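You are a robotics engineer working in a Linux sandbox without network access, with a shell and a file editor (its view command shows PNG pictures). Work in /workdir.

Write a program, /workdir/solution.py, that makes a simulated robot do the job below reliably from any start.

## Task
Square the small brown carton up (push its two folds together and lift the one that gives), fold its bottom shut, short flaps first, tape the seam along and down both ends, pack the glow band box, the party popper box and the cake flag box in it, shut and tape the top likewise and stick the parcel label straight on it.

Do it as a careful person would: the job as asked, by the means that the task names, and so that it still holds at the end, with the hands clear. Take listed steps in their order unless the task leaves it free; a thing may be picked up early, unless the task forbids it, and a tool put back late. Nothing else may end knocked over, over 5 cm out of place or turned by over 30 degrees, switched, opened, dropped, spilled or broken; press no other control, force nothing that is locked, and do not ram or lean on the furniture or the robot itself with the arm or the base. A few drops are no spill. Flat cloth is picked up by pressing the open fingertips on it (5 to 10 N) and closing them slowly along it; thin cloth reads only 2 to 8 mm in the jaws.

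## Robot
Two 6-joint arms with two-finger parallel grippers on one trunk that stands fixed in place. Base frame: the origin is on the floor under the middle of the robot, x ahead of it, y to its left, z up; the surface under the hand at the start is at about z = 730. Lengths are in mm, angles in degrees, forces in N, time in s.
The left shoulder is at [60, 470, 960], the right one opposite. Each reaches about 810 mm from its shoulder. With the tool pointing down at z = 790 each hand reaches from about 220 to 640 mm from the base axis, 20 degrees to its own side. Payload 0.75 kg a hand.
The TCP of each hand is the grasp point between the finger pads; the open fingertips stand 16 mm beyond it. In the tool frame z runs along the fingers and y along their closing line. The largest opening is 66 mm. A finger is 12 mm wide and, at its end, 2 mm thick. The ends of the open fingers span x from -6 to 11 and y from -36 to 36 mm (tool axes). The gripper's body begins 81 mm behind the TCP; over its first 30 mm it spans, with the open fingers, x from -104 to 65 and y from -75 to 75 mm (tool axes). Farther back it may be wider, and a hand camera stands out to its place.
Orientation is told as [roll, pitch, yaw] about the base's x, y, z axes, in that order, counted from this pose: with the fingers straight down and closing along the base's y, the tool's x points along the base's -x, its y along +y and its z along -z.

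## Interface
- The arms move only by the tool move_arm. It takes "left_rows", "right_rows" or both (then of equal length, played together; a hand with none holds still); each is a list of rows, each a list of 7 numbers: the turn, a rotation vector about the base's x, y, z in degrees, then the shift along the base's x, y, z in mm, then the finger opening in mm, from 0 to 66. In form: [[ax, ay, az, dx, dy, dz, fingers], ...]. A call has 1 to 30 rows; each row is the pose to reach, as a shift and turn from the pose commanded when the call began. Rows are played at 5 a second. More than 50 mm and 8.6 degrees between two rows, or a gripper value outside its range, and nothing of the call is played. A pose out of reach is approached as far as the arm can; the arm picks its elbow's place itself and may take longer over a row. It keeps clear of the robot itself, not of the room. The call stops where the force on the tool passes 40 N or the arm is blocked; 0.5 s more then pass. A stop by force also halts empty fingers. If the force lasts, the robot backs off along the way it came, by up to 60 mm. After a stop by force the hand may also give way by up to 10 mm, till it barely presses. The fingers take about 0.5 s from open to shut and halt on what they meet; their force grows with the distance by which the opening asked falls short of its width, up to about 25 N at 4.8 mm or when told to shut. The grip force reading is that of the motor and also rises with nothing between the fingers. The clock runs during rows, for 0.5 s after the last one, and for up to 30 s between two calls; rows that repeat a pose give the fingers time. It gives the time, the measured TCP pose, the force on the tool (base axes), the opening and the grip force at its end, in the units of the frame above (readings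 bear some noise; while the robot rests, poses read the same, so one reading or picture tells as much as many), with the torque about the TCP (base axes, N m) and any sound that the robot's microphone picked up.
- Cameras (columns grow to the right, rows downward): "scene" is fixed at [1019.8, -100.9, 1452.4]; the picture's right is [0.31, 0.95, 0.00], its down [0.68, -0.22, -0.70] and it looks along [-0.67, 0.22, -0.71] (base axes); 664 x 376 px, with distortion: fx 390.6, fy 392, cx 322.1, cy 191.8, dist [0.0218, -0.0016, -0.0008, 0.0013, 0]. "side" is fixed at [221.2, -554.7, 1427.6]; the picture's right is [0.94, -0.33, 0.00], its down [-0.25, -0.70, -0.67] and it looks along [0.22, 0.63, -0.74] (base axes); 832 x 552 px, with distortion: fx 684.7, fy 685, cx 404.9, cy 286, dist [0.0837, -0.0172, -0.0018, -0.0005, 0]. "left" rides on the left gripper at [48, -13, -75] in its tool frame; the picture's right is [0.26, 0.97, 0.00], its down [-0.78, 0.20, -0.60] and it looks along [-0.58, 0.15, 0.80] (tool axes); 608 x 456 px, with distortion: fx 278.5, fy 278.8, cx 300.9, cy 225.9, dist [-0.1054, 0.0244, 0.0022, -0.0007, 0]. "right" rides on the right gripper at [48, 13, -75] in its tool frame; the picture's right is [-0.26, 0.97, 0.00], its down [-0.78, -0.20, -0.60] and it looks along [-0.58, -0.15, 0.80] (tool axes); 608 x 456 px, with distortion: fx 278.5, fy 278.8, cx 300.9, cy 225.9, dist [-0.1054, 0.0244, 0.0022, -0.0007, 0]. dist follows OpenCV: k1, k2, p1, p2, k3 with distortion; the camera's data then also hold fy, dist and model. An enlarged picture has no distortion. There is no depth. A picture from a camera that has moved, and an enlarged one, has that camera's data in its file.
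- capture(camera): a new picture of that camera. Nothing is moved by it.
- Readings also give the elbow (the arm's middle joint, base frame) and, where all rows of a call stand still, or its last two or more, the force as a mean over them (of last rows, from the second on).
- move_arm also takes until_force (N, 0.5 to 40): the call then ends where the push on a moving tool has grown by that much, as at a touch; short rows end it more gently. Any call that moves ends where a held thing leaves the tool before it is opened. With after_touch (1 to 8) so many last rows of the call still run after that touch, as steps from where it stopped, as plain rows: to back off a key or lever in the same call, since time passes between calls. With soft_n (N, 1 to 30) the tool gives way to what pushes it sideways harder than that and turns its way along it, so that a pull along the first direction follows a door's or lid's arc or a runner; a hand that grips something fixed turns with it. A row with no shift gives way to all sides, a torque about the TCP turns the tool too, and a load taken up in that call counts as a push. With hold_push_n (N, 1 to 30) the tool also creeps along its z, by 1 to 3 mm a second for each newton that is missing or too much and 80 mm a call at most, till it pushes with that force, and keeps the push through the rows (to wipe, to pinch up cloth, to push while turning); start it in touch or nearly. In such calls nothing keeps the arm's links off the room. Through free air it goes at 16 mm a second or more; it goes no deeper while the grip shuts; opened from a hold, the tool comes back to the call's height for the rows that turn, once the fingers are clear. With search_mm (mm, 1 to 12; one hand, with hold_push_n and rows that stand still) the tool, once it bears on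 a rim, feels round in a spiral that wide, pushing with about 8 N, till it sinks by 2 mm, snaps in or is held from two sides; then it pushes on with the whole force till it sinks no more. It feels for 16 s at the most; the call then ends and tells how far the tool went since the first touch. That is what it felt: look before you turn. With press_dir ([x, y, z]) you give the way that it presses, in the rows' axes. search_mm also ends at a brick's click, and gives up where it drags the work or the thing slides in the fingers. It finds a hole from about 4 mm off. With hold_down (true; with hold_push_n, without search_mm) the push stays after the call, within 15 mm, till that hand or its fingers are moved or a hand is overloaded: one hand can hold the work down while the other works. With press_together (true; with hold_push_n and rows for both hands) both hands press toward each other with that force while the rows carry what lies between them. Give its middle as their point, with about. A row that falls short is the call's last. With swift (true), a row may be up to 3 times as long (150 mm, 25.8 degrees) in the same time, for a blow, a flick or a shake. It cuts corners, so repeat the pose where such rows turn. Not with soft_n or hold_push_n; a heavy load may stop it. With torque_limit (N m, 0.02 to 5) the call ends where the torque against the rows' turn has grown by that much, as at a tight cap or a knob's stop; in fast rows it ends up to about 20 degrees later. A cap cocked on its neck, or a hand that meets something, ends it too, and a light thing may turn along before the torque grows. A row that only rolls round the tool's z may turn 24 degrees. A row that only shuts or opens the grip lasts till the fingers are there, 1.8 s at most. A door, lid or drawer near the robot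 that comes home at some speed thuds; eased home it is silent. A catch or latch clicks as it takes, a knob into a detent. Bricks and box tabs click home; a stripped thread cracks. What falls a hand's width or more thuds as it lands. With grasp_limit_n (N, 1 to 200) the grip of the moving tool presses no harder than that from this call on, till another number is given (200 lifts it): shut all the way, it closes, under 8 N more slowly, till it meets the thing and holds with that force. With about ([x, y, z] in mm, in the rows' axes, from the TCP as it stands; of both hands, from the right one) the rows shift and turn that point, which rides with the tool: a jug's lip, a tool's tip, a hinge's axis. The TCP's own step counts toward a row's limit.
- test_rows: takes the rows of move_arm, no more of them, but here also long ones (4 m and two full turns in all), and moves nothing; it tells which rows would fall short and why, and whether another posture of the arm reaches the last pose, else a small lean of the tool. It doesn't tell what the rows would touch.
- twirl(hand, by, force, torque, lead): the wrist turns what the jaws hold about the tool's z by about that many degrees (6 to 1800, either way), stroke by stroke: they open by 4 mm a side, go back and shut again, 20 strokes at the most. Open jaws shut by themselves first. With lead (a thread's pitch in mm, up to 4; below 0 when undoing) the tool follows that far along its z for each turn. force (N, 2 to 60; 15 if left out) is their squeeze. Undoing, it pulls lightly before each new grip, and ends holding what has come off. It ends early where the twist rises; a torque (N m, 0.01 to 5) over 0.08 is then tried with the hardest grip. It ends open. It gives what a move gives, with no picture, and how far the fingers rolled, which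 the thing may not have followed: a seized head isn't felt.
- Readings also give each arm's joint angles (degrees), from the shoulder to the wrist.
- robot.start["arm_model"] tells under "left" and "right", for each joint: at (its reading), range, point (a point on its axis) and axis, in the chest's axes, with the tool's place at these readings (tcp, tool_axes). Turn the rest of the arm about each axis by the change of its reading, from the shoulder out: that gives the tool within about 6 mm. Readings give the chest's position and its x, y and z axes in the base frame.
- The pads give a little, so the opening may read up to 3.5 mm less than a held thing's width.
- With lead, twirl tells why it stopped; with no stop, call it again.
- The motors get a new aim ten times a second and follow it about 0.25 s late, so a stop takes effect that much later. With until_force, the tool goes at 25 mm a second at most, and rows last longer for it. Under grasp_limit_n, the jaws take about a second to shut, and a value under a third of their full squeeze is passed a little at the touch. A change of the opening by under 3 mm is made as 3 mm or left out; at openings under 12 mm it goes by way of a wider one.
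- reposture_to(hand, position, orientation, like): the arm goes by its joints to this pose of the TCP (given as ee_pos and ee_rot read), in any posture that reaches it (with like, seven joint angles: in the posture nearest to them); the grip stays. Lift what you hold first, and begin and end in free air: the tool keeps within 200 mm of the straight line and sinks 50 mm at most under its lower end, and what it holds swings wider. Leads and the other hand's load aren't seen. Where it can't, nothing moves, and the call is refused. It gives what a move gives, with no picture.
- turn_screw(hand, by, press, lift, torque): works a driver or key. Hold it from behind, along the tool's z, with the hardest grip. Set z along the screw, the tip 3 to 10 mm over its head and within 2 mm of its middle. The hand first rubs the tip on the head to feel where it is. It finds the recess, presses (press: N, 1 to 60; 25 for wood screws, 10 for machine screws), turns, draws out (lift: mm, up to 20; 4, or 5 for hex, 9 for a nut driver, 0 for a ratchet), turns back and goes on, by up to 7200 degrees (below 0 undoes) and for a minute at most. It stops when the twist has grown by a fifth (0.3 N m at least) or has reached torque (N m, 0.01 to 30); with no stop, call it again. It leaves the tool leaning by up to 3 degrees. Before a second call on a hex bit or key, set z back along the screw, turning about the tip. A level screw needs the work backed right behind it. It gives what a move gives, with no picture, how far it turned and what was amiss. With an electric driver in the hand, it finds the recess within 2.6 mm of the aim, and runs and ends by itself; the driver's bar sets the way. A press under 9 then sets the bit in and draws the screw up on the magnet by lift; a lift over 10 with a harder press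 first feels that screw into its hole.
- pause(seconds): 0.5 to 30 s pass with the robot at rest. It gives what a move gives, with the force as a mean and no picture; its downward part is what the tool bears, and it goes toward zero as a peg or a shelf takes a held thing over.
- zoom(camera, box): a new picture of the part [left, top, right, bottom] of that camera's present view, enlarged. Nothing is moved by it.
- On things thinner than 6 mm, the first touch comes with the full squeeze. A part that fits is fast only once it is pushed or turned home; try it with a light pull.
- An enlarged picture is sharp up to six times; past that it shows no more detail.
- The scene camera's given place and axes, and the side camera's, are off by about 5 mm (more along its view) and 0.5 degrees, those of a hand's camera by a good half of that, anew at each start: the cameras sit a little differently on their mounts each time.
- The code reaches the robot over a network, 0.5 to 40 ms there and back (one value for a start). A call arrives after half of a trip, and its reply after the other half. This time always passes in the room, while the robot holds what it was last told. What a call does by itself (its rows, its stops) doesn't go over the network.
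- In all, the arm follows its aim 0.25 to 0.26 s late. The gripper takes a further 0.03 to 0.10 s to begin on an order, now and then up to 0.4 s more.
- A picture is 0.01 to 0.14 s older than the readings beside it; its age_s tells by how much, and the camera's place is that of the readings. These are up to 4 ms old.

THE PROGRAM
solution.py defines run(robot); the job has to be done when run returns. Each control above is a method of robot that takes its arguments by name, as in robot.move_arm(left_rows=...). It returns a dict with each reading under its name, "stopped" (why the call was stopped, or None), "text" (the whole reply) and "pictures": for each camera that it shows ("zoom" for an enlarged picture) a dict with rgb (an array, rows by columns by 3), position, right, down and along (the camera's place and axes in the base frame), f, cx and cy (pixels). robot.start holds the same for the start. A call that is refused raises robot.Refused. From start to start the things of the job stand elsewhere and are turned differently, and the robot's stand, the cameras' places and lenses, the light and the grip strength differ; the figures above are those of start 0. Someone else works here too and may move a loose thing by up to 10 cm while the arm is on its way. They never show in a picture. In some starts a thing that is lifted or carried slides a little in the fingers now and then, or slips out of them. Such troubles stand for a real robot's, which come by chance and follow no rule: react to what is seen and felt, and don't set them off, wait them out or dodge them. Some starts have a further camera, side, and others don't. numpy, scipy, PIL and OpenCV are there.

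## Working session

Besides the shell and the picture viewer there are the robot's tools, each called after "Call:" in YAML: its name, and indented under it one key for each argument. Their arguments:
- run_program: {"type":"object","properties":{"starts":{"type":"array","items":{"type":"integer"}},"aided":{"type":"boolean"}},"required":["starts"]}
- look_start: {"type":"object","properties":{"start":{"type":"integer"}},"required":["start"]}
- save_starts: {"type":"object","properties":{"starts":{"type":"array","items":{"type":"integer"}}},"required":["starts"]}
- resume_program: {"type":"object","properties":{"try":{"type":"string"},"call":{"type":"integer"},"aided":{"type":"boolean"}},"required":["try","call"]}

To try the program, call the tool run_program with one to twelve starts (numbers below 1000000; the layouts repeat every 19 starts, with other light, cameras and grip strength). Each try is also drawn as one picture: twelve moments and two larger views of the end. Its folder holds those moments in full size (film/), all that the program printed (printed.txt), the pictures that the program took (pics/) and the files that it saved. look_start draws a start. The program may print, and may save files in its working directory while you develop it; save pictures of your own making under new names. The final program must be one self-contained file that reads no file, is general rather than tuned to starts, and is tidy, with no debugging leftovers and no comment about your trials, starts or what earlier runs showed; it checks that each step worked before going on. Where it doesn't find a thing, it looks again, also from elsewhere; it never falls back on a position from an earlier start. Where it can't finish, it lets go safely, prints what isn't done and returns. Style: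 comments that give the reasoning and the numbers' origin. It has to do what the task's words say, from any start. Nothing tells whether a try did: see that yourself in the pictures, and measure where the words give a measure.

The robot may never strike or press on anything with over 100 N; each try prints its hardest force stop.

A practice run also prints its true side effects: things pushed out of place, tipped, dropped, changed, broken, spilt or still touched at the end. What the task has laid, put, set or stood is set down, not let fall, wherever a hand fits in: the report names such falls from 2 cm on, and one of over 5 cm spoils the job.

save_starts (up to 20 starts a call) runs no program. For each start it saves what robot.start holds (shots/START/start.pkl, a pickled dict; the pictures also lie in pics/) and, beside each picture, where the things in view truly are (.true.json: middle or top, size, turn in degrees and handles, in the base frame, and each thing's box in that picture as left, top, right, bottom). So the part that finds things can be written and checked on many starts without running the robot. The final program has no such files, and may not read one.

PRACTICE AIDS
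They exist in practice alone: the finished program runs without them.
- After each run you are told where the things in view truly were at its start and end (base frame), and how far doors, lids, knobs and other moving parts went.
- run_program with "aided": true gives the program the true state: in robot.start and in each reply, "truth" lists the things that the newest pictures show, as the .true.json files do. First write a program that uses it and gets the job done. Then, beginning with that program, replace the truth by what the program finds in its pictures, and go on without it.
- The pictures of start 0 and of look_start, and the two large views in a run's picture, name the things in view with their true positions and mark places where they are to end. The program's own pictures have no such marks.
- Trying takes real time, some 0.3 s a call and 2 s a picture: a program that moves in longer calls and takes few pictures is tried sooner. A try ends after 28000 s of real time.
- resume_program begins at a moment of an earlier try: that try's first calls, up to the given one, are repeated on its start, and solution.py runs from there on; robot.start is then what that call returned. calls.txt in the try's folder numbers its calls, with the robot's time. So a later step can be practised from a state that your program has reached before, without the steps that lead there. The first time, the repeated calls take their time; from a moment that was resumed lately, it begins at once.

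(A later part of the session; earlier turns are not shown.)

```bash
cd /workdir; sed -n 1,470p w/job.py
```

```text
# ---------------------------------------------------------------- looking

TOUR = [(-11, -25, 115, 22, 78, -130), (-12, -13, 135, 91, 60, -125), (-13, -9, 126, 76, 57, -33),
        (30, 10, 110, 35, 55, -45), (32, 23, 64, 12, 81, -111), (5, 5, 100, 0, 72, 0), (48, 0, 95, -12, 62, -20),
        (74, -8, 100, -33, 72, -4), (68, -15, 130, -89, 41, 41), (47, 24, 59, -10, 83, 91),
        (75, -12, 119, -42, 83, 116), (43, 39, 64, -22, 106, 98), (40, 15, 100, -5, 50, 60)]


class Watcher(Traveller):
    """Arms that look at things with their hand cameras."""

    def __init__(self, robot):
        super().__init__(robot)
        self.rig, self.things, self.carton, self.maybe = None, {}, None, []

    def picture(self, h):
        view = View(h, self.robot.capture(camera=h)['pictures'][h], {k: self.reading(k) for k in HANDS})
        return self.without_other_arm(self.rig.place(view)) if self.rig else view

    def without_other_arm(self, view):
        h = OTHER[view.name]
        q = view.readings[h] + self.offset[h]
        view.hide(arm_balls(h, q, self.width(h)))
        view.hide(np.c_[np.linspace(shoulder(h), links(h, q)[0], 9), np.full(9, 45)])
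        return view

    def calibrate(self):
        self.room['unseen'] = [Block((500, 0, TABLE + 50), np.eye(3), (1000, 2000, 100))]
        views, self.rig, STAND[:] = [], None, 0
        for q in TOUR:
            self.travel(dict.fromkeys(HANDS, vec(*q)), dict.fromkeys(HANDS, 66))
            if not views:
                for h in HANDS:
                    self.jump(h, self.aim[h] + 1)
            views += [self.picture(h) for h in HANDS]
        self.rig = Rig(views[:2])
        if min(self.rig.fit(views).values()) < 300:
            raise Trouble('the hand cameras could not be calibrated')
        for h in HANDS:
            self.correct(h, self.rig.error[h][:6])
        self.travel(dict.fromkeys(HANDS, vec(30, 10, 100, 20, 55, -45)))
        self.gauge()
        views = [self.without_other_arm(view) for view in views]
        STAND[2] = -height_error(views)
        for view in views:
            view.p = view.p + STAND
        for more in itertools.chain([[]], self.survey()):
            views += more
            things = find_things(views)
            missing = [name for name in COLOURS if name not in things and name not in BOARDS]
            if not missing:
                break
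        else:
            raise Trouble('not found: ' + ', '.join(missing))
        for name, thing in things.items():
            self.note(name, thing)
        self.room['other things'] = strangers(views, things)
        del self.room['unseen']

    def note(self, name, thing):
        self.things[name] = thing
        self.room[name] = thing.blocks()
        if name == 'carton':
            self.carton = thing

    def station(self, h, target, distance, bearing, slope):
        """A pose whose camera sees the target clear of the fingers, from that bearing and that far off the
        vertical. What is out of reach is looked at from nearer to the robot."""
        for nearer in range(0, 200, 20):
            for turned in (0, 15, -15, 30, -30):
                offset = distance * (sin(slope) * heading(bearing + turned) + cos(slope) * Z) - nearer * unit(vec(1, 0, .3))
                bearing_, slope_ = atan2(offset[1], offset[0]), np.degrees(np.arccos(offset[2] / norm(offset)))
                R = lean(bearing_ + 180, slope_ - 21) if slope > 30 else \
                    turn(np.cross(Z, unit(offset)) * 57.3 - np.cross(Z, heading(bearing + turned)) * 21) @ lean(bearing + turned + 180, 0)
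                stop = (target + offset - R @ self.rig.mount[h][0], R, 66)
                q = solve(h, *stop[:2])
                if comfort(h, q) > 12 and q[4] > 15 and self.ease([{h: stop}], without=()) > 25:
                    return stop
        raise Trouble(f'the {h} hand finds no place to look from')

    def watch(self, stations):
        self.approach(stations)
        self.play([{h: (self.aim[h], 66, np.zeros(6)) for h in stations}])
        return [self.picture(h) for h in stations]

    def survey(self):
        """Pictures of the whole table, from ever new places."""
        for x, y, slope in ((400, 340, 21), (320, 200, 25), (500, 250, 35), (400, 340, 40)):
            yield self.watch({h: self.station(h, vec(x, SIDE[h] * y, TABLE), 440, 180 - SIDE[h] * 40, slope) for h in self.idle()})

    def idle(self):
        return [h for h in HANDS if self.load[h] is None]

    def see_carton(self, hands=None, steep=False, **expected):
        guess, views = self.carton.but(**expected), []
        self.note('carton', guess)
        target = vec(*guess.place, guess.c[2] + 10)
        for bearing, slope in [(20, 31)] * steep + [(25, 48), (-25, 48), (0, 35)]:
            views += self.watch({h: self.station(h, target, 420, 90 * SIDE[h] + bearing, slope) for h in hands or self.idle()})
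            carton = fit_carton(views, guess) if len(views) > 1 else None
            if carton:
                break
        carton = carton or best_of('carton', views, filter(None, (fit_carton(views, other) for other in self.maybe)))
        if not carton:
            raise Trouble('the carton is not to be seen as it should be')
        self.note('carton', carton)
        self.maybe = []
        return views

    def see(self, name, h, bearing):
        guess, boards = self.things[name], [self.things[board] for board in BOARDS if board in self.things]
        views = []
        for distance, turned, slope in ((300, 0, 21), (380, 40, 30), (380, -40, 30)):
            views += self.watch({h: self.station(h, guess.centre, distance, bearing + turned, slope)})
            thing = fit_thing(name, views, guess, boards)
            if thing:
                self.note(name, thing)
                return thing
        for more in self.survey() if len(self.idle()) == 2 and not self.push[OTHER[h]].any() else ():
            views += more
            thing = search(views, name, ON_TABLE, boards)
            if thing:
                self.note(name, thing)
                break
        raise Trouble(f'the {name} is not where it was')

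    def still_there(self, name, *hands):
        return stays(name, [self.picture(h) for h in hands], self.things[name])

    def arrive(self, stop, flipped=(), name='carton'):
        before = self.things[name]
        self.approach(stop, flipped)
        if not self.still_there(name, *(HANDS if name == 'carton' else stop)):
            if name == 'carton':
                self.see_carton()
            else:
                self.see(name, *stop, 90)
            if norm(self.things[name].centre - before.centre) > 8:
                raise Trouble(f'someone has moved the {name}')
            self.approach(stop, flipped)


# ---------------------------------------------------------------- the job

# Where the carton stands for folding, taping and packing: both hands reach all round it there.
SPOT = vec(350, 0, 0)


def drag_stop(carton, height):
    """Open fingertips of both hands over the flat carton, which is 9 and 13 mm high there."""
    c = vec(*carton.place, TABLE + height)
    return {'left': (*tip(c + 135 * carton.u + 9 * Z, lean(carton.az + 180, 0)), 50),
            'right': (*tip(c - 115 * carton.u + 13 * Z, lean(carton.az, 0)), 50)}


class Squaring:
    """The hands' poses while the carton is pushed open from its present shear and slides to the right."""

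    CORNER = (-5, 0, 16)

    def __init__(self, carton, slide):
        self.carton, self.slide, self.felt = carton, slide, {h: np.zeros(3) for h in HANDS}

    def fold(self, shear):
        """The left fold, which stays on the table."""
        carton = self.carton
        gone = np.diff(np.interp([carton.shear, shear], [15, 75], [0, self.slide]))[0]
        return vec(*carton.place, TABLE) + (110 + 75 * cos(carton.shear) - gone) * carton.u

    def notch(self, shear):
        return self.fold(shear) - (220 + 150 * cos(shear)) * self.carton.u + 150 * sin(shear) * Z

    def left(self, shear, gap=-2., up=1., force=0., down=0.):
        u, tilt = self.carton.u, np.interp(shear, [45, 100], [20, 60])
        place = self.fold(shear) + (gap + 3.5 * sin(shear)) * u + (12 * sin(tilt) + up) * Z + self.felt['left']
        push = -force * cos(min(shear, 45)) * u - down * Z
        return {'left': (*tip(place, lean(self.carton.az + 180, tilt), self.CORNER), 50, push)}

    def right(self, shear, gap=-2., up=1., force=0., slant=None):
        u, slant = self.carton.u, min(shear, 45) if slant is None else slant
        place = self.notch(shear) - gap * u + up * Z + self.felt['right']
        return {'right': (*tip(place, lean(self.carton.az, 22), self.CORNER), 50, force * (cos(slant) * u - sin(slant) * Z))}

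    def top(self, shear, force=0., up=0.):
        """The left fingertips flat on the upper wall."""
        place = self.notch(shear) + 180 * self.carton.u + (5 + up + self.felt['left'][2]) * Z
        return {'left': (*tip(place, lean(self.carton.az + 180, 10), (2, 0, 16)), 50, -force * Z)}

    def both(self, shear, gap=-2., up=1., force=0.):
        return {**self.left(shear, gap, up, force), **self.right(shear, gap, up, force)}

    def result(self):
        return self.carton.but(place=self.fold(90) - 110 * self.carton.u, shear=90.)


def clamp_stop(c, az, rolled, hold, gap, force=0., up=0.):
    """Flat fingertips against both ends of the carton, which has been rolled away from the robot by that angle."""
    M, stop = Rz(az - 90) @ Ry(rolled), {}
    for h, s in SIDE.items():
        place = c + M @ vec(hold[0], s * (113.7 + gap), hold[1]) + up * Z
        stop[h] = (*tip(place, M @ Ry(-45) @ lean(-90 * s, 80), (-4, 0, 16)), 50, -s * force * heading(az))
    return stop


def flap_hand(h, az, tilt, folded, far=False):
    """A hand that leans in over an end of the carton, turned with a long flap: the way out across that flap,
    the tool's axes, and the side of the finger that is outside."""
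    out = heading(az - 90) * (1 if far else -1)
    R = turn(np.cross(out, Z) * folded) @ lean(az + 90 + 90 * SIDE[h], tilt)
    return out, R, np.sign(R[:, 1] @ out)


def hold_stop(carton, up=0., force=0., tilt=20.):
    """The left hand's open fingertips on both long flaps, one on each side of the seam."""
    return {'left': (*tip(carton.c + 80 * carton.u + (52 + up) * Z, lean(carton.az + 180, tilt), (7, 0, 16)), 66, -force * Z)}


def gun_grasp(gun, raised=0.):
    """The upright tool on the gun's handle, which has been raised by that angle about the gun's nose."""
    nose = gun.centre + gun.R @ vec(150, -18, -29)
    return nose + gun.R @ Ry(raised) @ vec(-206, 0, 24), gun.R @ DOWN @ Rz(180)


def reachable_gun(gun):
    """The gun, turned about its grip by as little as keeps the last joint off its stop during the lift.
    Jaws that close askew by that much turn the gun with them."""
    for twist in (0, 3, -3, 6, -6, 9, -9, 12, -12):
        grip = gun_grasp(gun)[0]
        turned = Gun(grip + Rz(twist) @ (gun.centre - grip), Rz(twist) @ gun.R)
        way = [solve('right', *gun_grasp(turned, raised)) for raised in (0, 40, 70)]
        if min(margin(q) for q in way) > 5.5 and way[0][5] * way[-1][5] > 0:
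            return turned
    raise Trouble('the tape gun is out of reach')


def gun_stop(held, roller, az, slope, force=(0, 0, 0)):
    """The tool pose that puts the gun's roller at a place, bound for az, with the handle raised by slope."""
    ahead = heading(az)
    x, y = -cos(slope) * ahead - sin(slope) * Z, cos(slope) * Z - sin(slope) * ahead
    R = np.column_stack([x, y, np.cross(x, y)]) @ held.R.T
    p = roller - R @ held.at(Gun.ROLLER)
    return {'right': (p, R, 0, wrench(vec(*force), roller - p) + wrench(3.5 * Z, R @ held.at(Gun.WEIGHT)))}


def label_stop(edge, az, grasp, along=0., up=0., opening=34, pitch=25., back=0.):
    """The left fingertips by the label's free edge; the label runs toward az. grasp holds the hand's heading
    from that direction and its roll. The pads pitch about the label's cross axis only, as its edge can't twist."""
    R = turn(heading(az + 90) * pitch) @ lean(az + grasp[0], 90, grasp[1])
    return {'left': (*tip(edge + along * heading(az) + up * Z - back * heading(az + grasp[0]), R), opening)}


def dab_stop(place, up, force=0.):
    return {'right': (*tip(place + up * Z, lean(90, 20), (7, 0, 16)), 0, -force * Z)}


class Packer(Watcher):
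    PEEL = ((15, 6), (15, 16), (12, 35), (5, 60), (-10, 90), (-20, 120))
    LAY = ((27, 90), (27, 60), (27, 45), (22, 35), (17, 22), (15, 10), (14, 4))
    # For each box: the hand, its place in the carton (along u and v), the tool's tilt toward the robot and
    # toward the hand's own side, and how far its middle lies ahead of the TCP.
    PACKING = {'glow band box': ('right', 0, 44, 20, 10, 0), 'party popper box': ('left', 53, -23, -10, 4, -28),
               'cake flag box': ('left', -60, -23, -10, 20, 30)}

    def __init__(self, robot):
        super().__init__(robot)
        self.gun_home = self.held_gun = self.pinch = None
        self.gun_astray, self.put_back = False, {}

    def steps(self):
        return [('looking round', self.calibrate), ('squaring the carton', self.square),
                ('standing it bottom up', self.stand_up),
                ('folding the short bottom flaps', self.fold_short), ('shutting the bottom', self.shut),
                ('taping the bottom', self.tape_half), ('turning it round', self.turn_round),
                ('taping the rest of the bottom', self.tape_half), ('turning it over', self.turn_over),
                ('spreading the top flaps', self.spread),
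                *((f'packing the {name}', lambda name=name: self.pack(name)) for name in BOXES),
                ('folding the short top flaps', self.fold_short), ('shutting the top', self.shut),
                ('taping the top', self.tape_half), ('turning it round', self.turn_round),
                ('taping the rest of the top', self.tape_half),
                ('taking the label', self.take_label), ('sticking it on', self.stick_label)]

    def attempt(self, name, step):
        for again in range(4):
            try:
                if again:
                    self.let_go(keep=self.pinch is not None)
                    if self.carton:
                        self.see_carton()
                step()
                return True
            except Exception as trouble:
                print(f'Trouble with {name}: {trouble}')
        return False

    def let_go(self, keep=False):
        for h in HANDS[::-1]:
            (p, R), empty = self.goal(h), self.load[h] is None
            eased = {h: (p, R, min(66, self.width(h) + 12) if empty else None, 0 * Z)}
            for back in (60, 30, 0) * int(p[2] < TABLE + 300):
                with contextlib.suppress(Trouble):
                    self.move([eased] * 3 + [{h: (p - back * R[:, 2] + up * Z,)} for up in (10, 70)], step=12,
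                              **{'grasp_limit_n': 200} if empty else {})
                    break
            if self.load[h] is not None and not keep:
                self.put_back[h]()

    # ------------------------------------------------------------ squaring

    def squaring_room(self, plan):
        carton, done = plan.carton, plan.result()
        way = [plan.both(carton.shear, 7)] + [plan.both(a) for a in (20, 45, 60, 75, 90) if a > carton.shear]
        way += [plan.left(90, 12, 8), plan.left(90, 20, 40), plan.top(135)]
        rim = moved(np.array(lattice((-127, 0, 127), (-185, -90, 90, 185), [0], 0), float), vec(*carton.place, TABLE + 4), Rz(carton.az - 90))
        rim = np.vstack([rim, rim + vec(0, 0, 60, 0)])
        sheet = gaps(rim, self.blocks('table', 'carton')).min() if carton.shear < 15 else 99
        return min(self.ease(way), sheet, self.ease([clamp_stop(done.c, done.az, 0, (-12, 35), 15)], HANDS) + 4)

    def best_squaring(self, cartons):
        def merit(plan):
            far = norm(plan.carton.place - self.carton.place) + abs(plan.carton.az - self.carton.az)
            askew = norm(plan.result().place - (370, -10)) + 3 * abs(plan.carton.az - 88) + plan.slide
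            return min(self.squaring_room(plan), 20) - far / 100 - askew / 25
        return max((Squaring(carton, slide) for carton in cartons for slide in (100, 120, 140)), key=merit)

    def drag(self, goal):
        start = self.carton
        between = [start.but(place=start.place + k * (goal.place - start.place), az=start.az + k * (goal.az - start.az))
                   for k in (.25, .5, .75, 1)]
        self.approach(drag_stop(start, 40))
        if not self.still_there('carton', *HANDS):
            return self.see_carton()
        self.move([drag_stop(start, 12), drag_stop(start, -6)], step=10)
        pressed = {h: self.error(h) for h in HANDS}
        self.move([drag_stop(carton, -6) for carton in between], step=10)
        behind = {h: (self.error(h) - pressed[h]) * (X + Y) for h in HANDS}
        self.move([{h: (self.goal(h)[0] - behind[h],) for h in HANDS}, drag_stop(goal, 4), drag_stop(goal, 50)], step=12)
        self.see_carton(place=goal.place, az=goal.az)

    def square(self):
        self.see_carton()
        for height in (3.1, 2.2, 3.8, 1.4):
            if self.carton.shear < 15:
                goal = self.best_squaring(self.carton.but(place=(x, y), az=az) for x in range(324, 461, 32)
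                                          for y in range(-20, 61, 20) for az in range(60, 121, 12))
                for size in (1, .5):
                    near = itertools.product((0, -16 * size, 16 * size), (0, -10 * size, 10 * size), (0, -6 * size, 6 * size))
                    goal = self.best_squaring(goal.carton.but(place=goal.carton.place + (x, y), az=goal.carton.az + az)
                                              for x, y, az in near)
                for _ in range(3):
                    if self.squaring_room(self.best_squaring([self.carton])) > min(12, self.squaring_room(goal) - 3):
                        break
                    self.drag(goal.carton)
            self.push_open(self.best_squaring([self.carton]), height)
            if self.carton.shear > 78:
                return
        raise Trouble('the carton does not stay open')

    def pinch_folds(self, plan, height):
        u = plan.carton.u
        self.move([plan.both(2, 7, 14), {**plan.left(2, 7, -3.5), **plan.right(2, 7, -4.2)}], step=8)
        plan.felt = {h: (self.error(h)[2] - 3.5) * Z + (9 + self.error('left') @ u) * u for h in HANDS}
        asked = height - 1.5
        for _ in range(5):
            self.move([{**plan.left(2, up=-1, down=4), **plan.right(2, gap, asked)} for gap in (10, -5)], step=3)
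            plan.felt['right'] += (3 + self.error('right') @ u) * u
            self.move([{**plan.left(2, -2, -1, 9, 6), **plan.right(2, -2, asked, 15)}], step=3)
            miss = asked + self.error('right')[2] - height
            if abs(miss) < 1.2:
                break
            asked -= np.clip(.7 * miss, -1.5, 1.5)
        self.move([{**plan.left(a, -2, -1, force, 6), **plan.right(a, -2, asked, 20)} for a, force in ((4, 12), (10, 14))], step=4)

    def push_open(self, plan, height):
        start, u = plan.carton.shear, plan.carton.u
        if self.squaring_room(plan) < -3:
            raise Trouble('there is no room to square the carton')
        self.approach(plan.both(start, 7, 40))
        if not self.still_there('carton', *HANDS):
            return self.see_carton()
        if start < 15:
            self.pinch_folds(plan, height)
        else:
            self.move([plan.both(start, 12, 4), plan.both(start, 7), plan.both(start, force=3), plan.both(start, force=8)], step=4)
        at = max(start, 10)
        for angles in ((15, 20), (25, 30, 35, 40, 45), (50, 55, 60, 65, 70), (75, 80, 85, 90)):
            if at < 50 and (self.error('right') - self.error('left')) @ u > 7:
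                self.move([plan.both(at, 4, 10), plan.both(at, 7, 60)], step=15)
                return self.see_carton()
            way = [plan.both(a, force=np.interp(a, [15, 45, 75], [20, 12, 8])) for a in angles if a > at]
            if way:
                self.move(way, step=4 if angles[0] < 20 else 8)
                at = angles[-1]
        self.move([plan.right(95, 0, force=10, slant=60), plan.right(104, 2, force=19, slant=88)], step=8)
        self.move([plan.left(90, 12, 8), plan.left(90, 54, 175), plan.top(104, up=20)], step=20)
        self.move([plan.top(104, 8), {**plan.top(112, 14), **plan.right(112, 2, force=6, slant=90)},
                   {**plan.top(116, 14), **plan.right(112, 10, 20)}], step=5)
        self.move([{**plan.top(125, 12), **plan.right(100, 30, 50)}] + [plan.top(135, 10)] * 8, step=6)
        self.move([plan.top(a, force) for a, force in ((130, 7), (120, 6), (110, 5), (100, 3), (92, 1))] + [plan.top(88, up=60)], step=8)
        self.see_carton(place=plan.result().place, shear=88.)

    # ------------------------------------------------------------ turning the carton

    def roll(self, goal, hold, height):
        """Lift the carton between flat fingertips and roll it a quarter turn away from the robot."""
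        start = self.carton

        def at(k, z, gap=0., force=14., up=0.):
            place = start.place + k * (goal.place - start.place)
            return clamp_stop(vec(*place, z), start.az + k * (goal.az - start.az), 90 * k, hold, gap, force, up)

        low, end = start.c[2], goal.c[2]
        self.arrive(at(0, low, 25, 0, 60), flipped=HANDS)
        self.maybe = [start, goal]
        self.move([at(0, low, 15, 0)])
        self.settle(*HANDS)
        self.move([at(0, low)], step=4)
        self.move([at(k, height) for k in np.linspace(0, 1, 15)] + [at(1, end + 15)], step=20)
        self.move([at(1, end - 1), at(1, end - 1, 0, 0), at(1, end, 15, 0)], step=4)
        self.move([at(1, end, 35, 0, 30), at(1, end, 45, 0, 110)])
        self.see_turned(goal)

    def see_turned(self, goal):
        self.carton = goal
        self.see_carton()
        if self.carton.lying != goal.lying:
            raise Trouble('the carton has not turned')

    def stand_up(self):
        if self.carton.lying:
            if self.carton.shear < 70:
                self.square()
            self.roll(Carton(SPOT - 15 * X, 81.), (-12, 35), 915)

    def turn_over(self):
        if not self.carton.lower:
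            self.roll(Carton((470, 10), 90., lying=True, lower=90.), (-48, 12), 895)
        if self.carton.lying:
            self.set_upright()

    def set_upright(self):
        start, goal = self.carton, Carton(SPOT + 10 * X, 85., lower=90.)

        def at(k, opening, lift=0., back=0., up=0.):
            M = Rz(start.az + k * (goal.az - start.az) - 90) @ Ry(90 * k)
            c = vec(*(start.place + k * (goal.place - start.place)), TABLE + lift + 78.5 * cos(90 * k) + 52 * sin(90 * k))
            R = M @ lean(0, 59)
            return {h: (c + M @ vec(-110, s * 111.7, 20) - back * R[:, 2] + up * Z, R, opening) for h, s in SIDE.items()}

        self.arrive(at(0, 40, back=55, up=30))
        self.maybe = [start, goal]
        self.move([at(0, 40, back=50), at(0, 40)], step=12)
        self.settle(*HANDS)
        self.move([at(0, 0), at(0, 0), at(0, 0)], grasp_limit_n=200)
        self.move([at(k, 0, 18) for k in np.linspace(0, 1, 13)], step=15)
        self.move([at(1, 0, -1)], step=5)
        self.move([at(1, 40, -1)] * 3 + [at(1, 40, up=50)], step=15)
        self.see_turned(goal)

    def shove(self, place, by):
        """Slide and turn the shut carton between the pads of two fingers. Both hands reach it only
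        while the line between them lies within 45 degrees of the robot's y."""
        def at(c, line, out, force=0., up=0.):
            stop = {}
            for h, s in SIDE.items():
                side, pad = s * heading(line), (1, s * 33, 16)
                R = tool(-sin(33) * side - cos(33) * Z, heading(line))
                stop[h] = (*tip(c + out * side + (32 + up) * Z, R, pad), 66, wrench(-force * side, R @ pad))
            return stop
```

```bash
cd /workdir; sed -n 470,908p w/job.py
```

```text
            return stop

        for _ in range(6):
            start = self.carton
            quarters = int(np.ceil(((42 if by >= 0 else 48) - start.az) / 90))
            line, half = start.az + 90 * quarters, (113.5, 78.5)[quarters % 2]
            part, end = np.clip(by, min(0, 45 - line), max(0, 135 - line)), vec(*place[:2], start.c[2])
            self.arrive(at(start.c, line, half + 15, 0, 40))
            self.maybe = [start.but(az=start.az + k * part) for k in (0, .5, 1)]
            self.move([at(start.c, line, half + 12)], step=20)
            self.move([at(start.c, line, half, 7)], step=6)
            self.move([at(start.c + k * (end - start.c), line + k * part, half, 7) for k in np.linspace(0, 1, 10)], step=20, twist=5)
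            self.move([at(end, line + part, half), at(end, line + part, half + 10), at(end, line + part, half + 8, 0, 40)], step=12)
            self.see_carton(place=end, az=start.az + part)
            by -= self.carton.az - start.az
            if abs(by) < 5 and norm(self.carton.place - place[:2]) < 20:
                self.note('carton', self.carton.but(az=self.carton.az % 180))
                return
        raise Trouble('the carton does not turn')

    def turn_round(self):
        self.shove(SPOT, 264 - self.carton.az)

    # ------------------------------------------------------------ flaps

    def fold_short(self):
        carton, u = self.carton, self.carton.u
        deepest = 130 if carton.lower else 135

        def at(angle, reach, tilt, out=0., up=0.):
            stop = {}
            for h, s in SIDE.items():
                place = carton.c + s * u * (111.7 + out - reach * sin(angle) + 1.75 * cos(angle)) \
                    + Z * (46.2 + up + reach * cos(angle) + 1.75 * sin(angle))
                stop[h] = (*tip(place, tool(-s * sin(tilt) * u - cos(tilt) * Z, u), (0, -s * 35, 16)), 66)
            return stop

        self.arrive(at(0, 55, 15, 25, 50))
        self.move([at(0, 55, 15, 15)])
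        self.settle(*HANDS)
        self.move([at(a, np.interp(a, [0, 60], [55, 38]), np.interp(a, [60, 135], [15, 22]))
                   for a in [*range(0, 121, 15), deepest]] + [at(deepest, 38, 22)] * 5, step=8)
        self.move([at(a, 38, 20) for a in (120, 100, 80, 60)] + [at(30, 70, 15, 20, 60)], step=15)
        self.see_carton(upper=(62, carton.upper[1], 62, carton.upper[3]))
        if min(self.carton.upper[::2]) < 45:
            raise Trouble('a short flap has not stayed down')

    def shut(self):
        def edge(h, inward, up=0., out=0., force=0., folded=0., flap_force=0., over=None):
            across, R, outer = flap_hand(h, carton.az, 56, folded)
            normal, hinge = across * cos(folded) + Z * sin(folded), carton.c + 50.3 * Z + 76.7 * across
            place = hinge + SIDE[h] * (110 + out) * carton.u + (up - 1) * Z - inward * across
            opening = 66 if over is None else min(66, (hinge - place) @ normal - 10.25 - over)
            contact = vec(15.2, -outer * (opening / 2 + 12), -17)
            push = wrench(-force * Z, R @ contact) + wrench(-flap_force * normal, R @ vec(0, outer * opening / 2, 0))
            return {h: (*tip(place, R, contact), opening, push)}

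        def both(*where, **how):
            return {**edge('left', *where, **how), **edge('right', *where, **how)}

        def withdraw(h):
            (p, R), opening = self.goal(h), self.grip[h]
            self.move([{h: (p + 5 * Z, R, opening + 12, 0 * Z)}, {h: (p + 8 * Z - 65 * R[:, 2], R, opening + 16)}], step=10)
            self.shift(h, 60 * Z)

        def near(angle, force=0., up=0.):
            across, R, _ = flap_hand('right', carton.az, 22, (angle - 90) * .6)
            normal = across * cos(angle) + Z * sin(angle)
            place = carton.c - 35 * carton.u + across * (76.7 - 52 * sin(angle)) + Z * (50.3 + 52 * cos(angle) + up)
            return {'right': (*tip(place + 1.75 * normal, R, (7, 0, 16)), 0, -force * unit(normal + Z))}

        def far(angle, force=0., out=0., up=0.):
            across, R, outer = flap_hand('left', carton.az, 35, 0, far=True)
            normal, reach = across * cos(angle) + Z * sin(angle), np.interp(angle, [0, 90], [55, 43])
            place = carton.c + 80 * carton.u + across * (76.7 - reach * sin(angle)) + Z * (50.3 + reach * cos(angle) + up)
            return {'left': (*tip(place + (1.75 + out) * normal, R, (7, outer * 33, 16)), 66, -force * normal)}

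        carton = self.carton
        upright = carton.upper[3] < 45
        if upright:
            self.arrive(both(54, 46, 50))
            self.move([both(54, 46, 3), both(74, 44)], step=15)
            self.settle(*HANDS)
            self.move([both(74, 10, force=3), both(74, 0, force=7), both(74, 0, force=13)], step=6)
            self.move([both(74, force=13, folded=a, flap_force=np.interp(a, [0, 40], [1, 3]), over=np.interp(a, [0, 40, 62], [0, 5, 10]))
                       for a in (10, 20, 30, 40, 50, 56, 62)], step=6, twist=4)
            withdraw('right')
            self.see_carton(['right'], upper=(88, carton.upper[1], 86, 60))
            carton = self.carton
            if carton.upper[3] < 40:
                raise Trouble('the near flap has not come down')
        self.approach(near(55, up=50))
        self.move([near(55, up=10)], step=25)
        self.move([near(60, 3), near(72, 7)], step=5)
        if upright:
            withdraw('left')
        self.move([near(80, 10), near(90, 20)], step=5)
        self.note('carton', carton.but(upper=(90, carton.upper[1], 90, 90)))
        self.approach(far(-10, 0, 20, 50))
        self.move([far(-10, 0, 15)], step=25)
        self.move([far(a, np.interp(a, [0, 40, 90], [1, 6, 14])) for a in range(0, 91, 10)], step=6)
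        self.move([hold_stop(carton, 0, 20, 35), near(90), near(90, up=20)], step=8)
        self.shift('right', 70 * Z - 70 * carton.u)
        self.move([hold_stop(carton, 0, 20)])
        self.see_carton(['right'], upper=(90, 90, 90, 90))
        if min(self.carton.upper[1::2]) < 75:
            raise Trouble('the long flaps are not shut')

    # ------------------------------------------------------------ tape

    def wind(self, tool_down_to):
        """Turn the wrist with the gun hanging under the upright tool, where its weight keeps it on its stop."""
        q = solve('right', vec(370, -400, 1030), DOWN)
        for roll in (self.aim['right'][5], tool_down_to):
            self.travel({'right': np.r_[q[:5], roll]})

    def take_gun(self):
        h = 'right'
        for _ in range(3):
            seen = self.see('tape gun', h, self.things['tape gun'].yaw)
            gun = reachable_gun(seen)
            p, R = gun_grasp(gun)
            self.approach({h: (p + 70 * Z, R, 66)})
            if not self.still_there('tape gun', h):
                continue
            if not self.gun_astray and (self.gun_home is None or norm(seen.centre - self.gun_home.centre) > 35):
                self.gun_home = seen
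            self.gun_astray, self.put_back[h] = True, self.put_gun
            self.move([{h: (p + 35 * Z, R, 50)}, {h: (p,)}], step=12)
            self.settle(h)
            self.move([{h: (p, R, 0)}] * 5, grasp_limit_n=14)
            if 17 < self.width(h) < 29:
                self.held_gun = HeldGun.hanging(HeldGun.STOP)
                self.load[h], self.room['tape gun'] = self.held_gun.balls(), []
                try:
                    self.move([{h: (gun_grasp(gun, a)[0] + 10 * Z,)} for a in (10, 20, 30, 40, 55)], step=12)
                    self.move([{h: ()}] * 3 + [{h: (gun_grasp(gun, 70)[0] + 10 * Z,)}], step=12, grasp_limit_n=200)
                    self.shift(h, 50 * Z - 40 * unit((p - shoulder(h)) * (X + Y)))
                    if self.width(h) > 17:
                        return
                except Dropped:
                    pass
                self.load[h] = None
                self.note('tape gun', gun)
            self.move([{h: (None, None, 50)}] * 3)
            self.shift(h, 70 * Z)
        raise Trouble('the tape gun can not be picked up')

    def put_gun(self):
        h, home, gun = 'right', self.gun_home, reachable_gun(self.gun_home)
        p, R = gun_grasp(gun, 55)
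        for tries_left in (2, 1, 0):
            self.wind(solve(h, p, R)[5])
            self.approach({h: (p + 60 * Z, R, 0)})
            self.move([{h: (p + 25 * Z,)}] + [{h: (gun_grasp(gun, a)[0],)} for a in range(50, -1, -10)], step=11)
            self.settle(h)
            self.move([{h: (None, None, 50)}] * 3)
            self.load[h] = None
            self.shift(h, 90 * Z)
            self.note('tape gun', gun)
            seen = self.see('tape gun', h, gun.yaw)
            if norm(seen.centre - home.centre) < 30 and abs(wrap(seen.yaw - home.yaw)) < 20:
                self.gun_astray = False
                return
            if tries_left:
                self.take_gun()
        raise Trouble('the tape gun is not back in its place')

    def tape_half(self):
        if norm(self.carton.place - SPOT[:2]) > 40 or abs(self.carton.az - 84) > 10:
            self.let_go()
            self.see_carton()
            self.shove(SPOT, 84 - self.carton.az)
        carton = self.carton
        if not self.push['left'].any():
            self.arrive(hold_stop(carton, 65))
            self.move([hold_stop(carton, 12), hold_stop(carton, 0, 5), hold_stop(carton, 0, 20)], step=6)
            self.note('carton', carton.but(upper=(90, 90, 90, 90)))
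        self.take_gun()
        for _ in range(3):
            if not self.aim_gun() or self.strip():
                break
        self.put_gun()
        self.go('left', self.goal('left')[0] + 3 * Z, push=0 * Z, step=6)
        self.shift('left', 70 * Z)
        tape = tape_along(self.see_carton(), self.carton)
        if tape[8:12].all():
            self.note('carton', self.carton.but(upper=(90, 90, 90, 90), taped=True))
        if not tape[7:14].all():
            raise Trouble('the tape has not stuck all the way')

    def gun_at(self, along, up, slope, force=0 * Z, az=None, aside=0.):
        """The roller's axis so far along the seam and over the carton's upper face, bound for the right end."""
        carton = self.carton
        roller = carton.c + along * carton.u + aside * carton.v + (52.5 + up) * Z
        return gun_stop(self.held_gun, roller, (az or carton.az) + 180, slope, force)

    def aim_gun(self):
        h, ready = 'right', self.gun_at(-90, 50, 15)
        if self.aim[h][5] < 60:
            self.wind(solve(h, *ready[h][:2])[5])
        self.approach(ready)
        self.move([ready])
        seen = fit_held_gun([self.picture(k) for k in HANDS], self.pose(h))
        if seen and seen.hang > 42:
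            self.held_gun = HeldGun.hanging(seen.hang, 0, *(seen.centre @ seen.R)[::2])
        return seen and seen.hang > 42

    def strip(self):
        h, at, u = 'right', self.gun_at, self.carton.u
        square = min(self.carton.az + self.carton.shear - 90, 95)
        self.move([at(15, 40, 15)], step=25)
        self.settle(h)
        self.heard = []
        self.move([at(15, 12, 15), at(15, -10, 15, -7 * Z)], step=4)
        self.move([at(-104, -10, 15, -7 * Z)], step=6)
        on_top = self.heard.count('rip') > 2 and 'snap' not in self.heard
        self.move([at(-112, 2, 15, -6 * Z), at(-138.5, 5, 12)], step=4, twist=3)
        wall = -125.5
        for aside in (-3, -17, 11):
            self.move([at(wall - 13, -11, 5, 0 * u, square, aside)], step=4, twist=3)
            self.heard = []
            for _ in range(4):
                self.move([{**at(wall, -11, 5, 9 * u, square, aside), 'left': (None, None, None, -20 * Z - 4 * u)}], step=3)
                p, R = self.pose(h)
                off = (p + R @ self.held_gun.at(Gun.ROLLER) - self.carton.c) @ u - wall
                wall += min(off, 4)
                if abs(off) < 1.5:
                    break
            self.move([at(wall, -56, 5, 9 * u, square, aside)], step=4)
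            on_wall = self.heard.count('rip') > 1
            self.move([{**at(wall - 10, -56, 5, 0 * u, square, aside), 'left': (None, None, None, -20 * Z)}], step=8)
            if on_wall or not on_top:
                break
        self.move([at(wall - 110, -20, 10, az=min(self.carton.az, 84))], step=8)
        self.shift(h, 40 * u + 90 * Z)
        return on_top and on_wall

    # ------------------------------------------------------------ packing

    def spread(self):
        carton = self.carton

        def at(out, z):
            return {h: (*tip(carton.c + s * out * carton.v + z * Z, lean(carton.az + 90 + 90 * s, 30), (2, 0, 16)), 0)
                    for h, s in SIDE.items()}

        self.arrive(at(58, 155))
        self.move([at(60, 100)], step=15)
        self.move([at(75, 100), at(100, 98), at(100, 98), at(100, 98)], step=6)
        self.move([at(60, 100), at(60, 155)], step=15)
        self.see_carton(upper=(0, -8, 0, -8))
        if max(self.carton.upper[1::2]) > 10:
            raise Trouble('a long flap leans into the carton')

    def pack(self, name):
        h, along, across, tilt, pitch, ahead = self.PACKING[name]
        (length, width, height), carton = BOXES[name], self.carton
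        inside = turn(-tilt * carton.u) @ lean(carton.az + 90 + 90 * SIDE[h], pitch)
        roll = solve(h, carton.c + along * carton.u + 100 * Z, inside)[5]

        def facing(box):
            options = [(solve(h, box.centre + 20 * Z, lean(az, pitch)), az) for az in (box.yaw, box.yaw + 180)]
            return min(options, key=lambda o: 999 if comfort(h, o[0]) < 0 else abs(o[0][5] - roll))[1]

        def put_back():
            self.approach({h: (p + 60 * Z, R, 0)})
            self.move([{h: (p,)}] + [{h: (p, R, 66)}] * 3 + [{h: (p + 60 * Z,)}], step=8)
            self.load[h] = None
            self.note(name, box)

        if not self.room[name] and lies_inside(name, self.see_carton(steep=True), self.carton):
            return
        self.put_back[h] = put_back
        for _ in range(3):
            box = self.see(name, h, facing(self.things[name]) + 180)
            R = lean(facing(box), pitch)
            p = box.centre + (height / 2 - 1) * Z - ahead * heading(facing(box))
            middle = (box.centre - p) @ R
            self.approach({h: (p + 50 * Z, R, 66)})
            self.go(h, p + 30 * Z, g=min(66, width + 20))
            self.settle(h)
            if not self.still_there(name, h):
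                self.shift(h, 40 * Z)
                continue
            self.go(h, p, step=8)
            self.go(h, g=0, grasp_limit_n=12)
            self.go(h)
            if abs(self.width(h) - width) < 6:
                self.load[h] = moved(np.array(lattice(np.linspace(-1, 1, 7) * (length / 2 - 20), [0], [0], 27), float),
                                     middle, R.T @ box.R)
                self.room[name] = []
                try:
                    self.go(h, p + 170 * Z, step=20)
                    if self.width(h) > width - 8:
                        break
                except Dropped:
                    pass
                self.load[h] = None
                self.note(name, box)
            self.move([{h: (None, None, 66)}] * 3)
            self.shift(h, 60 * Z)
        else:
            raise Trouble(f'the {name} can not be picked up')

        floor = TABLE + 9 + width / 2 * abs(sin(tilt)) + height / 2 * cos(tilt)
        clear = np.clip(along, length / 2 - 95, 95 - length / 2)

        def at(shift, up, opening=0):
            return {h: (*tip(vec(*carton.place, floor + up) + shift * carton.u + across * carton.v, inside, middle), opening)}

        self.arrive(at(clear, 185))
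        self.move([at(clear, 55)], step=15)
        self.move([at(along, 50), at(along, 0)], step=8)
        self.move([at(along, 0, width + 8)] * 3)
        self.load[h] = None
        self.move([at(along, 25, width + 8), at(clear, 35, width + 8), at(clear, 185, width + 8)], step=12, grasp_limit_n=200)
        if not lies_inside(name, self.see_carton(steep=True), self.carton):
            raise Trouble(f'the {name} is not in the carton')

    # ------------------------------------------------------------ label

    def label_places(self, carton):
        """The free edge's place and the label's direction for a label lengthwise on either long flap."""
        for side in (1, -1):
            for az in (carton.az + 180, carton.az):
                for shift in (0, 15):
                    yield carton.c + 52.5 * Z + side * 32 * carton.v - (57 + shift) * heading(az), az

    def laying_room(self, carton, edge, az, grasp, flipped):
        way = [label_stop(edge, az, grasp, along, up, 0, 18) for along, up in (self.LAY[0], self.LAY[-1])]
        way.append(label_stop(edge, az, grasp, 14, 8, 10, 18, back=35))
        if any(q is None or q[4] < 14 for q in (solve('left', *stop['left'][:2]) for stop in way)):
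            return -99
        dabs = [{**way[1], **dab_stop(edge + reach * heading(az), 0)} for reach in (62, 97)]
        dabs += [dab_stop(edge + reach * heading(az), 50) for reach in (17, 97)]
        return min(self.ease(way + dabs, flipped, ('carton',)), self.ease(way, flipped, blocks=carton.blocks(), fingers=False) + 10)

    def laying(self, carton, grasp, flipped):
        """The room, the free edge's place and the label's direction for the best way to lay it."""
        options = [(min(15, self.laying_room(carton, *place, grasp, flipped)), *place) for place in self.label_places(carton)]
        return max(options, key=lambda option: option[0])

    def label_plan(self, label):
        edge, plans = label.at((-57, 0, 0)), []
        cartons = [self.carton] + [self.carton.but(place=(x, 10), az=az) for x in (380, 410) for az in (50, 70, 90, 110)]
        for skew, roll, flipped in itertools.product((0, 15, -15, 30, -30, 45, -45, 60, -60, 70, -70), (90, -90), (['left'], [])):
            grasp = skew, roll
            way = [label_stop(edge, label.yaw, grasp, *stop) for stop in ((-20, 60), (-20, 6), *self.PEEL)]
            room = min(self.ease(way, flipped, ('label feeder',)), 15)
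            if room > 3 and min(solve('left', *stop['left'][:2])[4] for stop in way) > 14:
                for carton in cartons:
                    cost = abs(skew) / 15 + (carton is not self.carton) * (3 + abs(carton.az - self.carton.az) / 30)
                    plans.append((min(room, self.laying(carton, grasp, flipped)[0]) - cost, grasp, flipped, carton))
                if max(plan[0] for plan in plans) > 8:
                    break
        if not plans:
            raise Trouble('the label is out of reach')
        return max(plans, key=lambda plan: plan[0])[1:]

    def take_label(self):
        h = 'left'
        label = self.see('label feeder', h, 90).label()
        grasp, flipped, carton = self.label_plan(label)
        if carton is not self.carton:
            self.shove(carton.place, carton.az - self.carton.az)

        def at(*how):
            return label_stop(label.at((-57, 0, 0)), label.yaw, grasp, *how)

        def put_back():
            self.approach(at(*self.PEEL[-1], 0), flipped)
            self.load[h] = None
            self.move([at(*stop, 0) for stop in self.PEEL[::-1]] + [at(*self.PEEL[0])] * 3 + [at(-20, 6), at(-20, 60)], step=6)

        self.arrive(at(-20, 60), flipped, 'label feeder')
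        self.move([at(-20, 6), at(-10, 6)], step=10)
        self.settle(h)
        self.move([at(*self.PEEL[0])], step=6)
        self.move([at(*self.PEEL[0], 0)] * 4)
        self.move([at(*stop, 0) for stop in self.PEEL], step=6)
        if fit_label([self.picture(h)], label, 5):
            raise Trouble('the label has stayed on the feeder')
        p, R = self.goal(h)
        droop = [p + (reach + 10) * heading(label.yaw) - reach * .65 * Z + side * heading(label.yaw + 90)
                 for reach in (30, 60, 90) for side in (-20, 20)]
        self.load[h] = np.c_[(np.array(droop) - p) @ R, np.full(6, 22)]
        self.pinch, self.put_back[h] = (grasp, flipped), put_back

    def see_label(self):
        _, edge, az = self.laying(self.carton, *self.pinch)
        return fit_label(self.see_carton(steep=True), Block(edge + 57 * heading(az), Rz(az), (114, 76, .2)), 24)

    def stick_label(self):
        h = 'left'
        laid = self.load[h] is None and self.see_label()
        if self.load[h] is None and not laid:
            self.take_label()
        grasp, flipped = self.pinch
        edge, az = (laid.at((-57, 0, 0)), laid.yaw) if laid else self.laying(self.carton, grasp, flipped)[1:]

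        def at(along, up, opening=0, back=0.):
            return label_stop(edge, az, grasp, along, up, opening, 18, back)

        def over(reach, up, force=0.):
            return dab_stop(edge + reach * heading(az), up, force)

        def dab(reach):
            self.move([over(reach, 12), over(reach, 0, 3), over(reach, 0, 8), over(reach, 12)], step=6)

        if not laid:
            self.arrive(at(*self.LAY[0]), flipped)
            self.move([at(*self.LAY[1])], step=10)
            self.settle(h)
            self.load[h] = None
            self.move([at(*stop) for stop in self.LAY[2:]], step=4)
        self.approach(over(97, 50))
        dab(97)
        dab(62)
        if not laid:
            self.move([at(14, 8, 10)] * 3 + [at(14, 8, 10, 35)], step=4)
            self.move([at(14, 50, 10, 90)], step=15)
        dab(17)
        self.move([over(17, 50)])
        laid = self.see_label()
        if not laid or abs(wrap(laid.yaw - self.carton.az, 180)) > 6:
            raise Trouble('the label does not lie straight on the carton')


def run(robot):
    packer = Packer(robot)
    steps = packer.steps()
    for k, (name, step) in enumerate(steps):
        if not packer.attempt(name, step):
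            with contextlib.suppress(Trouble):
                packer.let_go()
            print('Not done: ' + ', '.join(name for name, _ in steps[k:]))
            return
    print('The parcel is packed, taped and labelled.')
```

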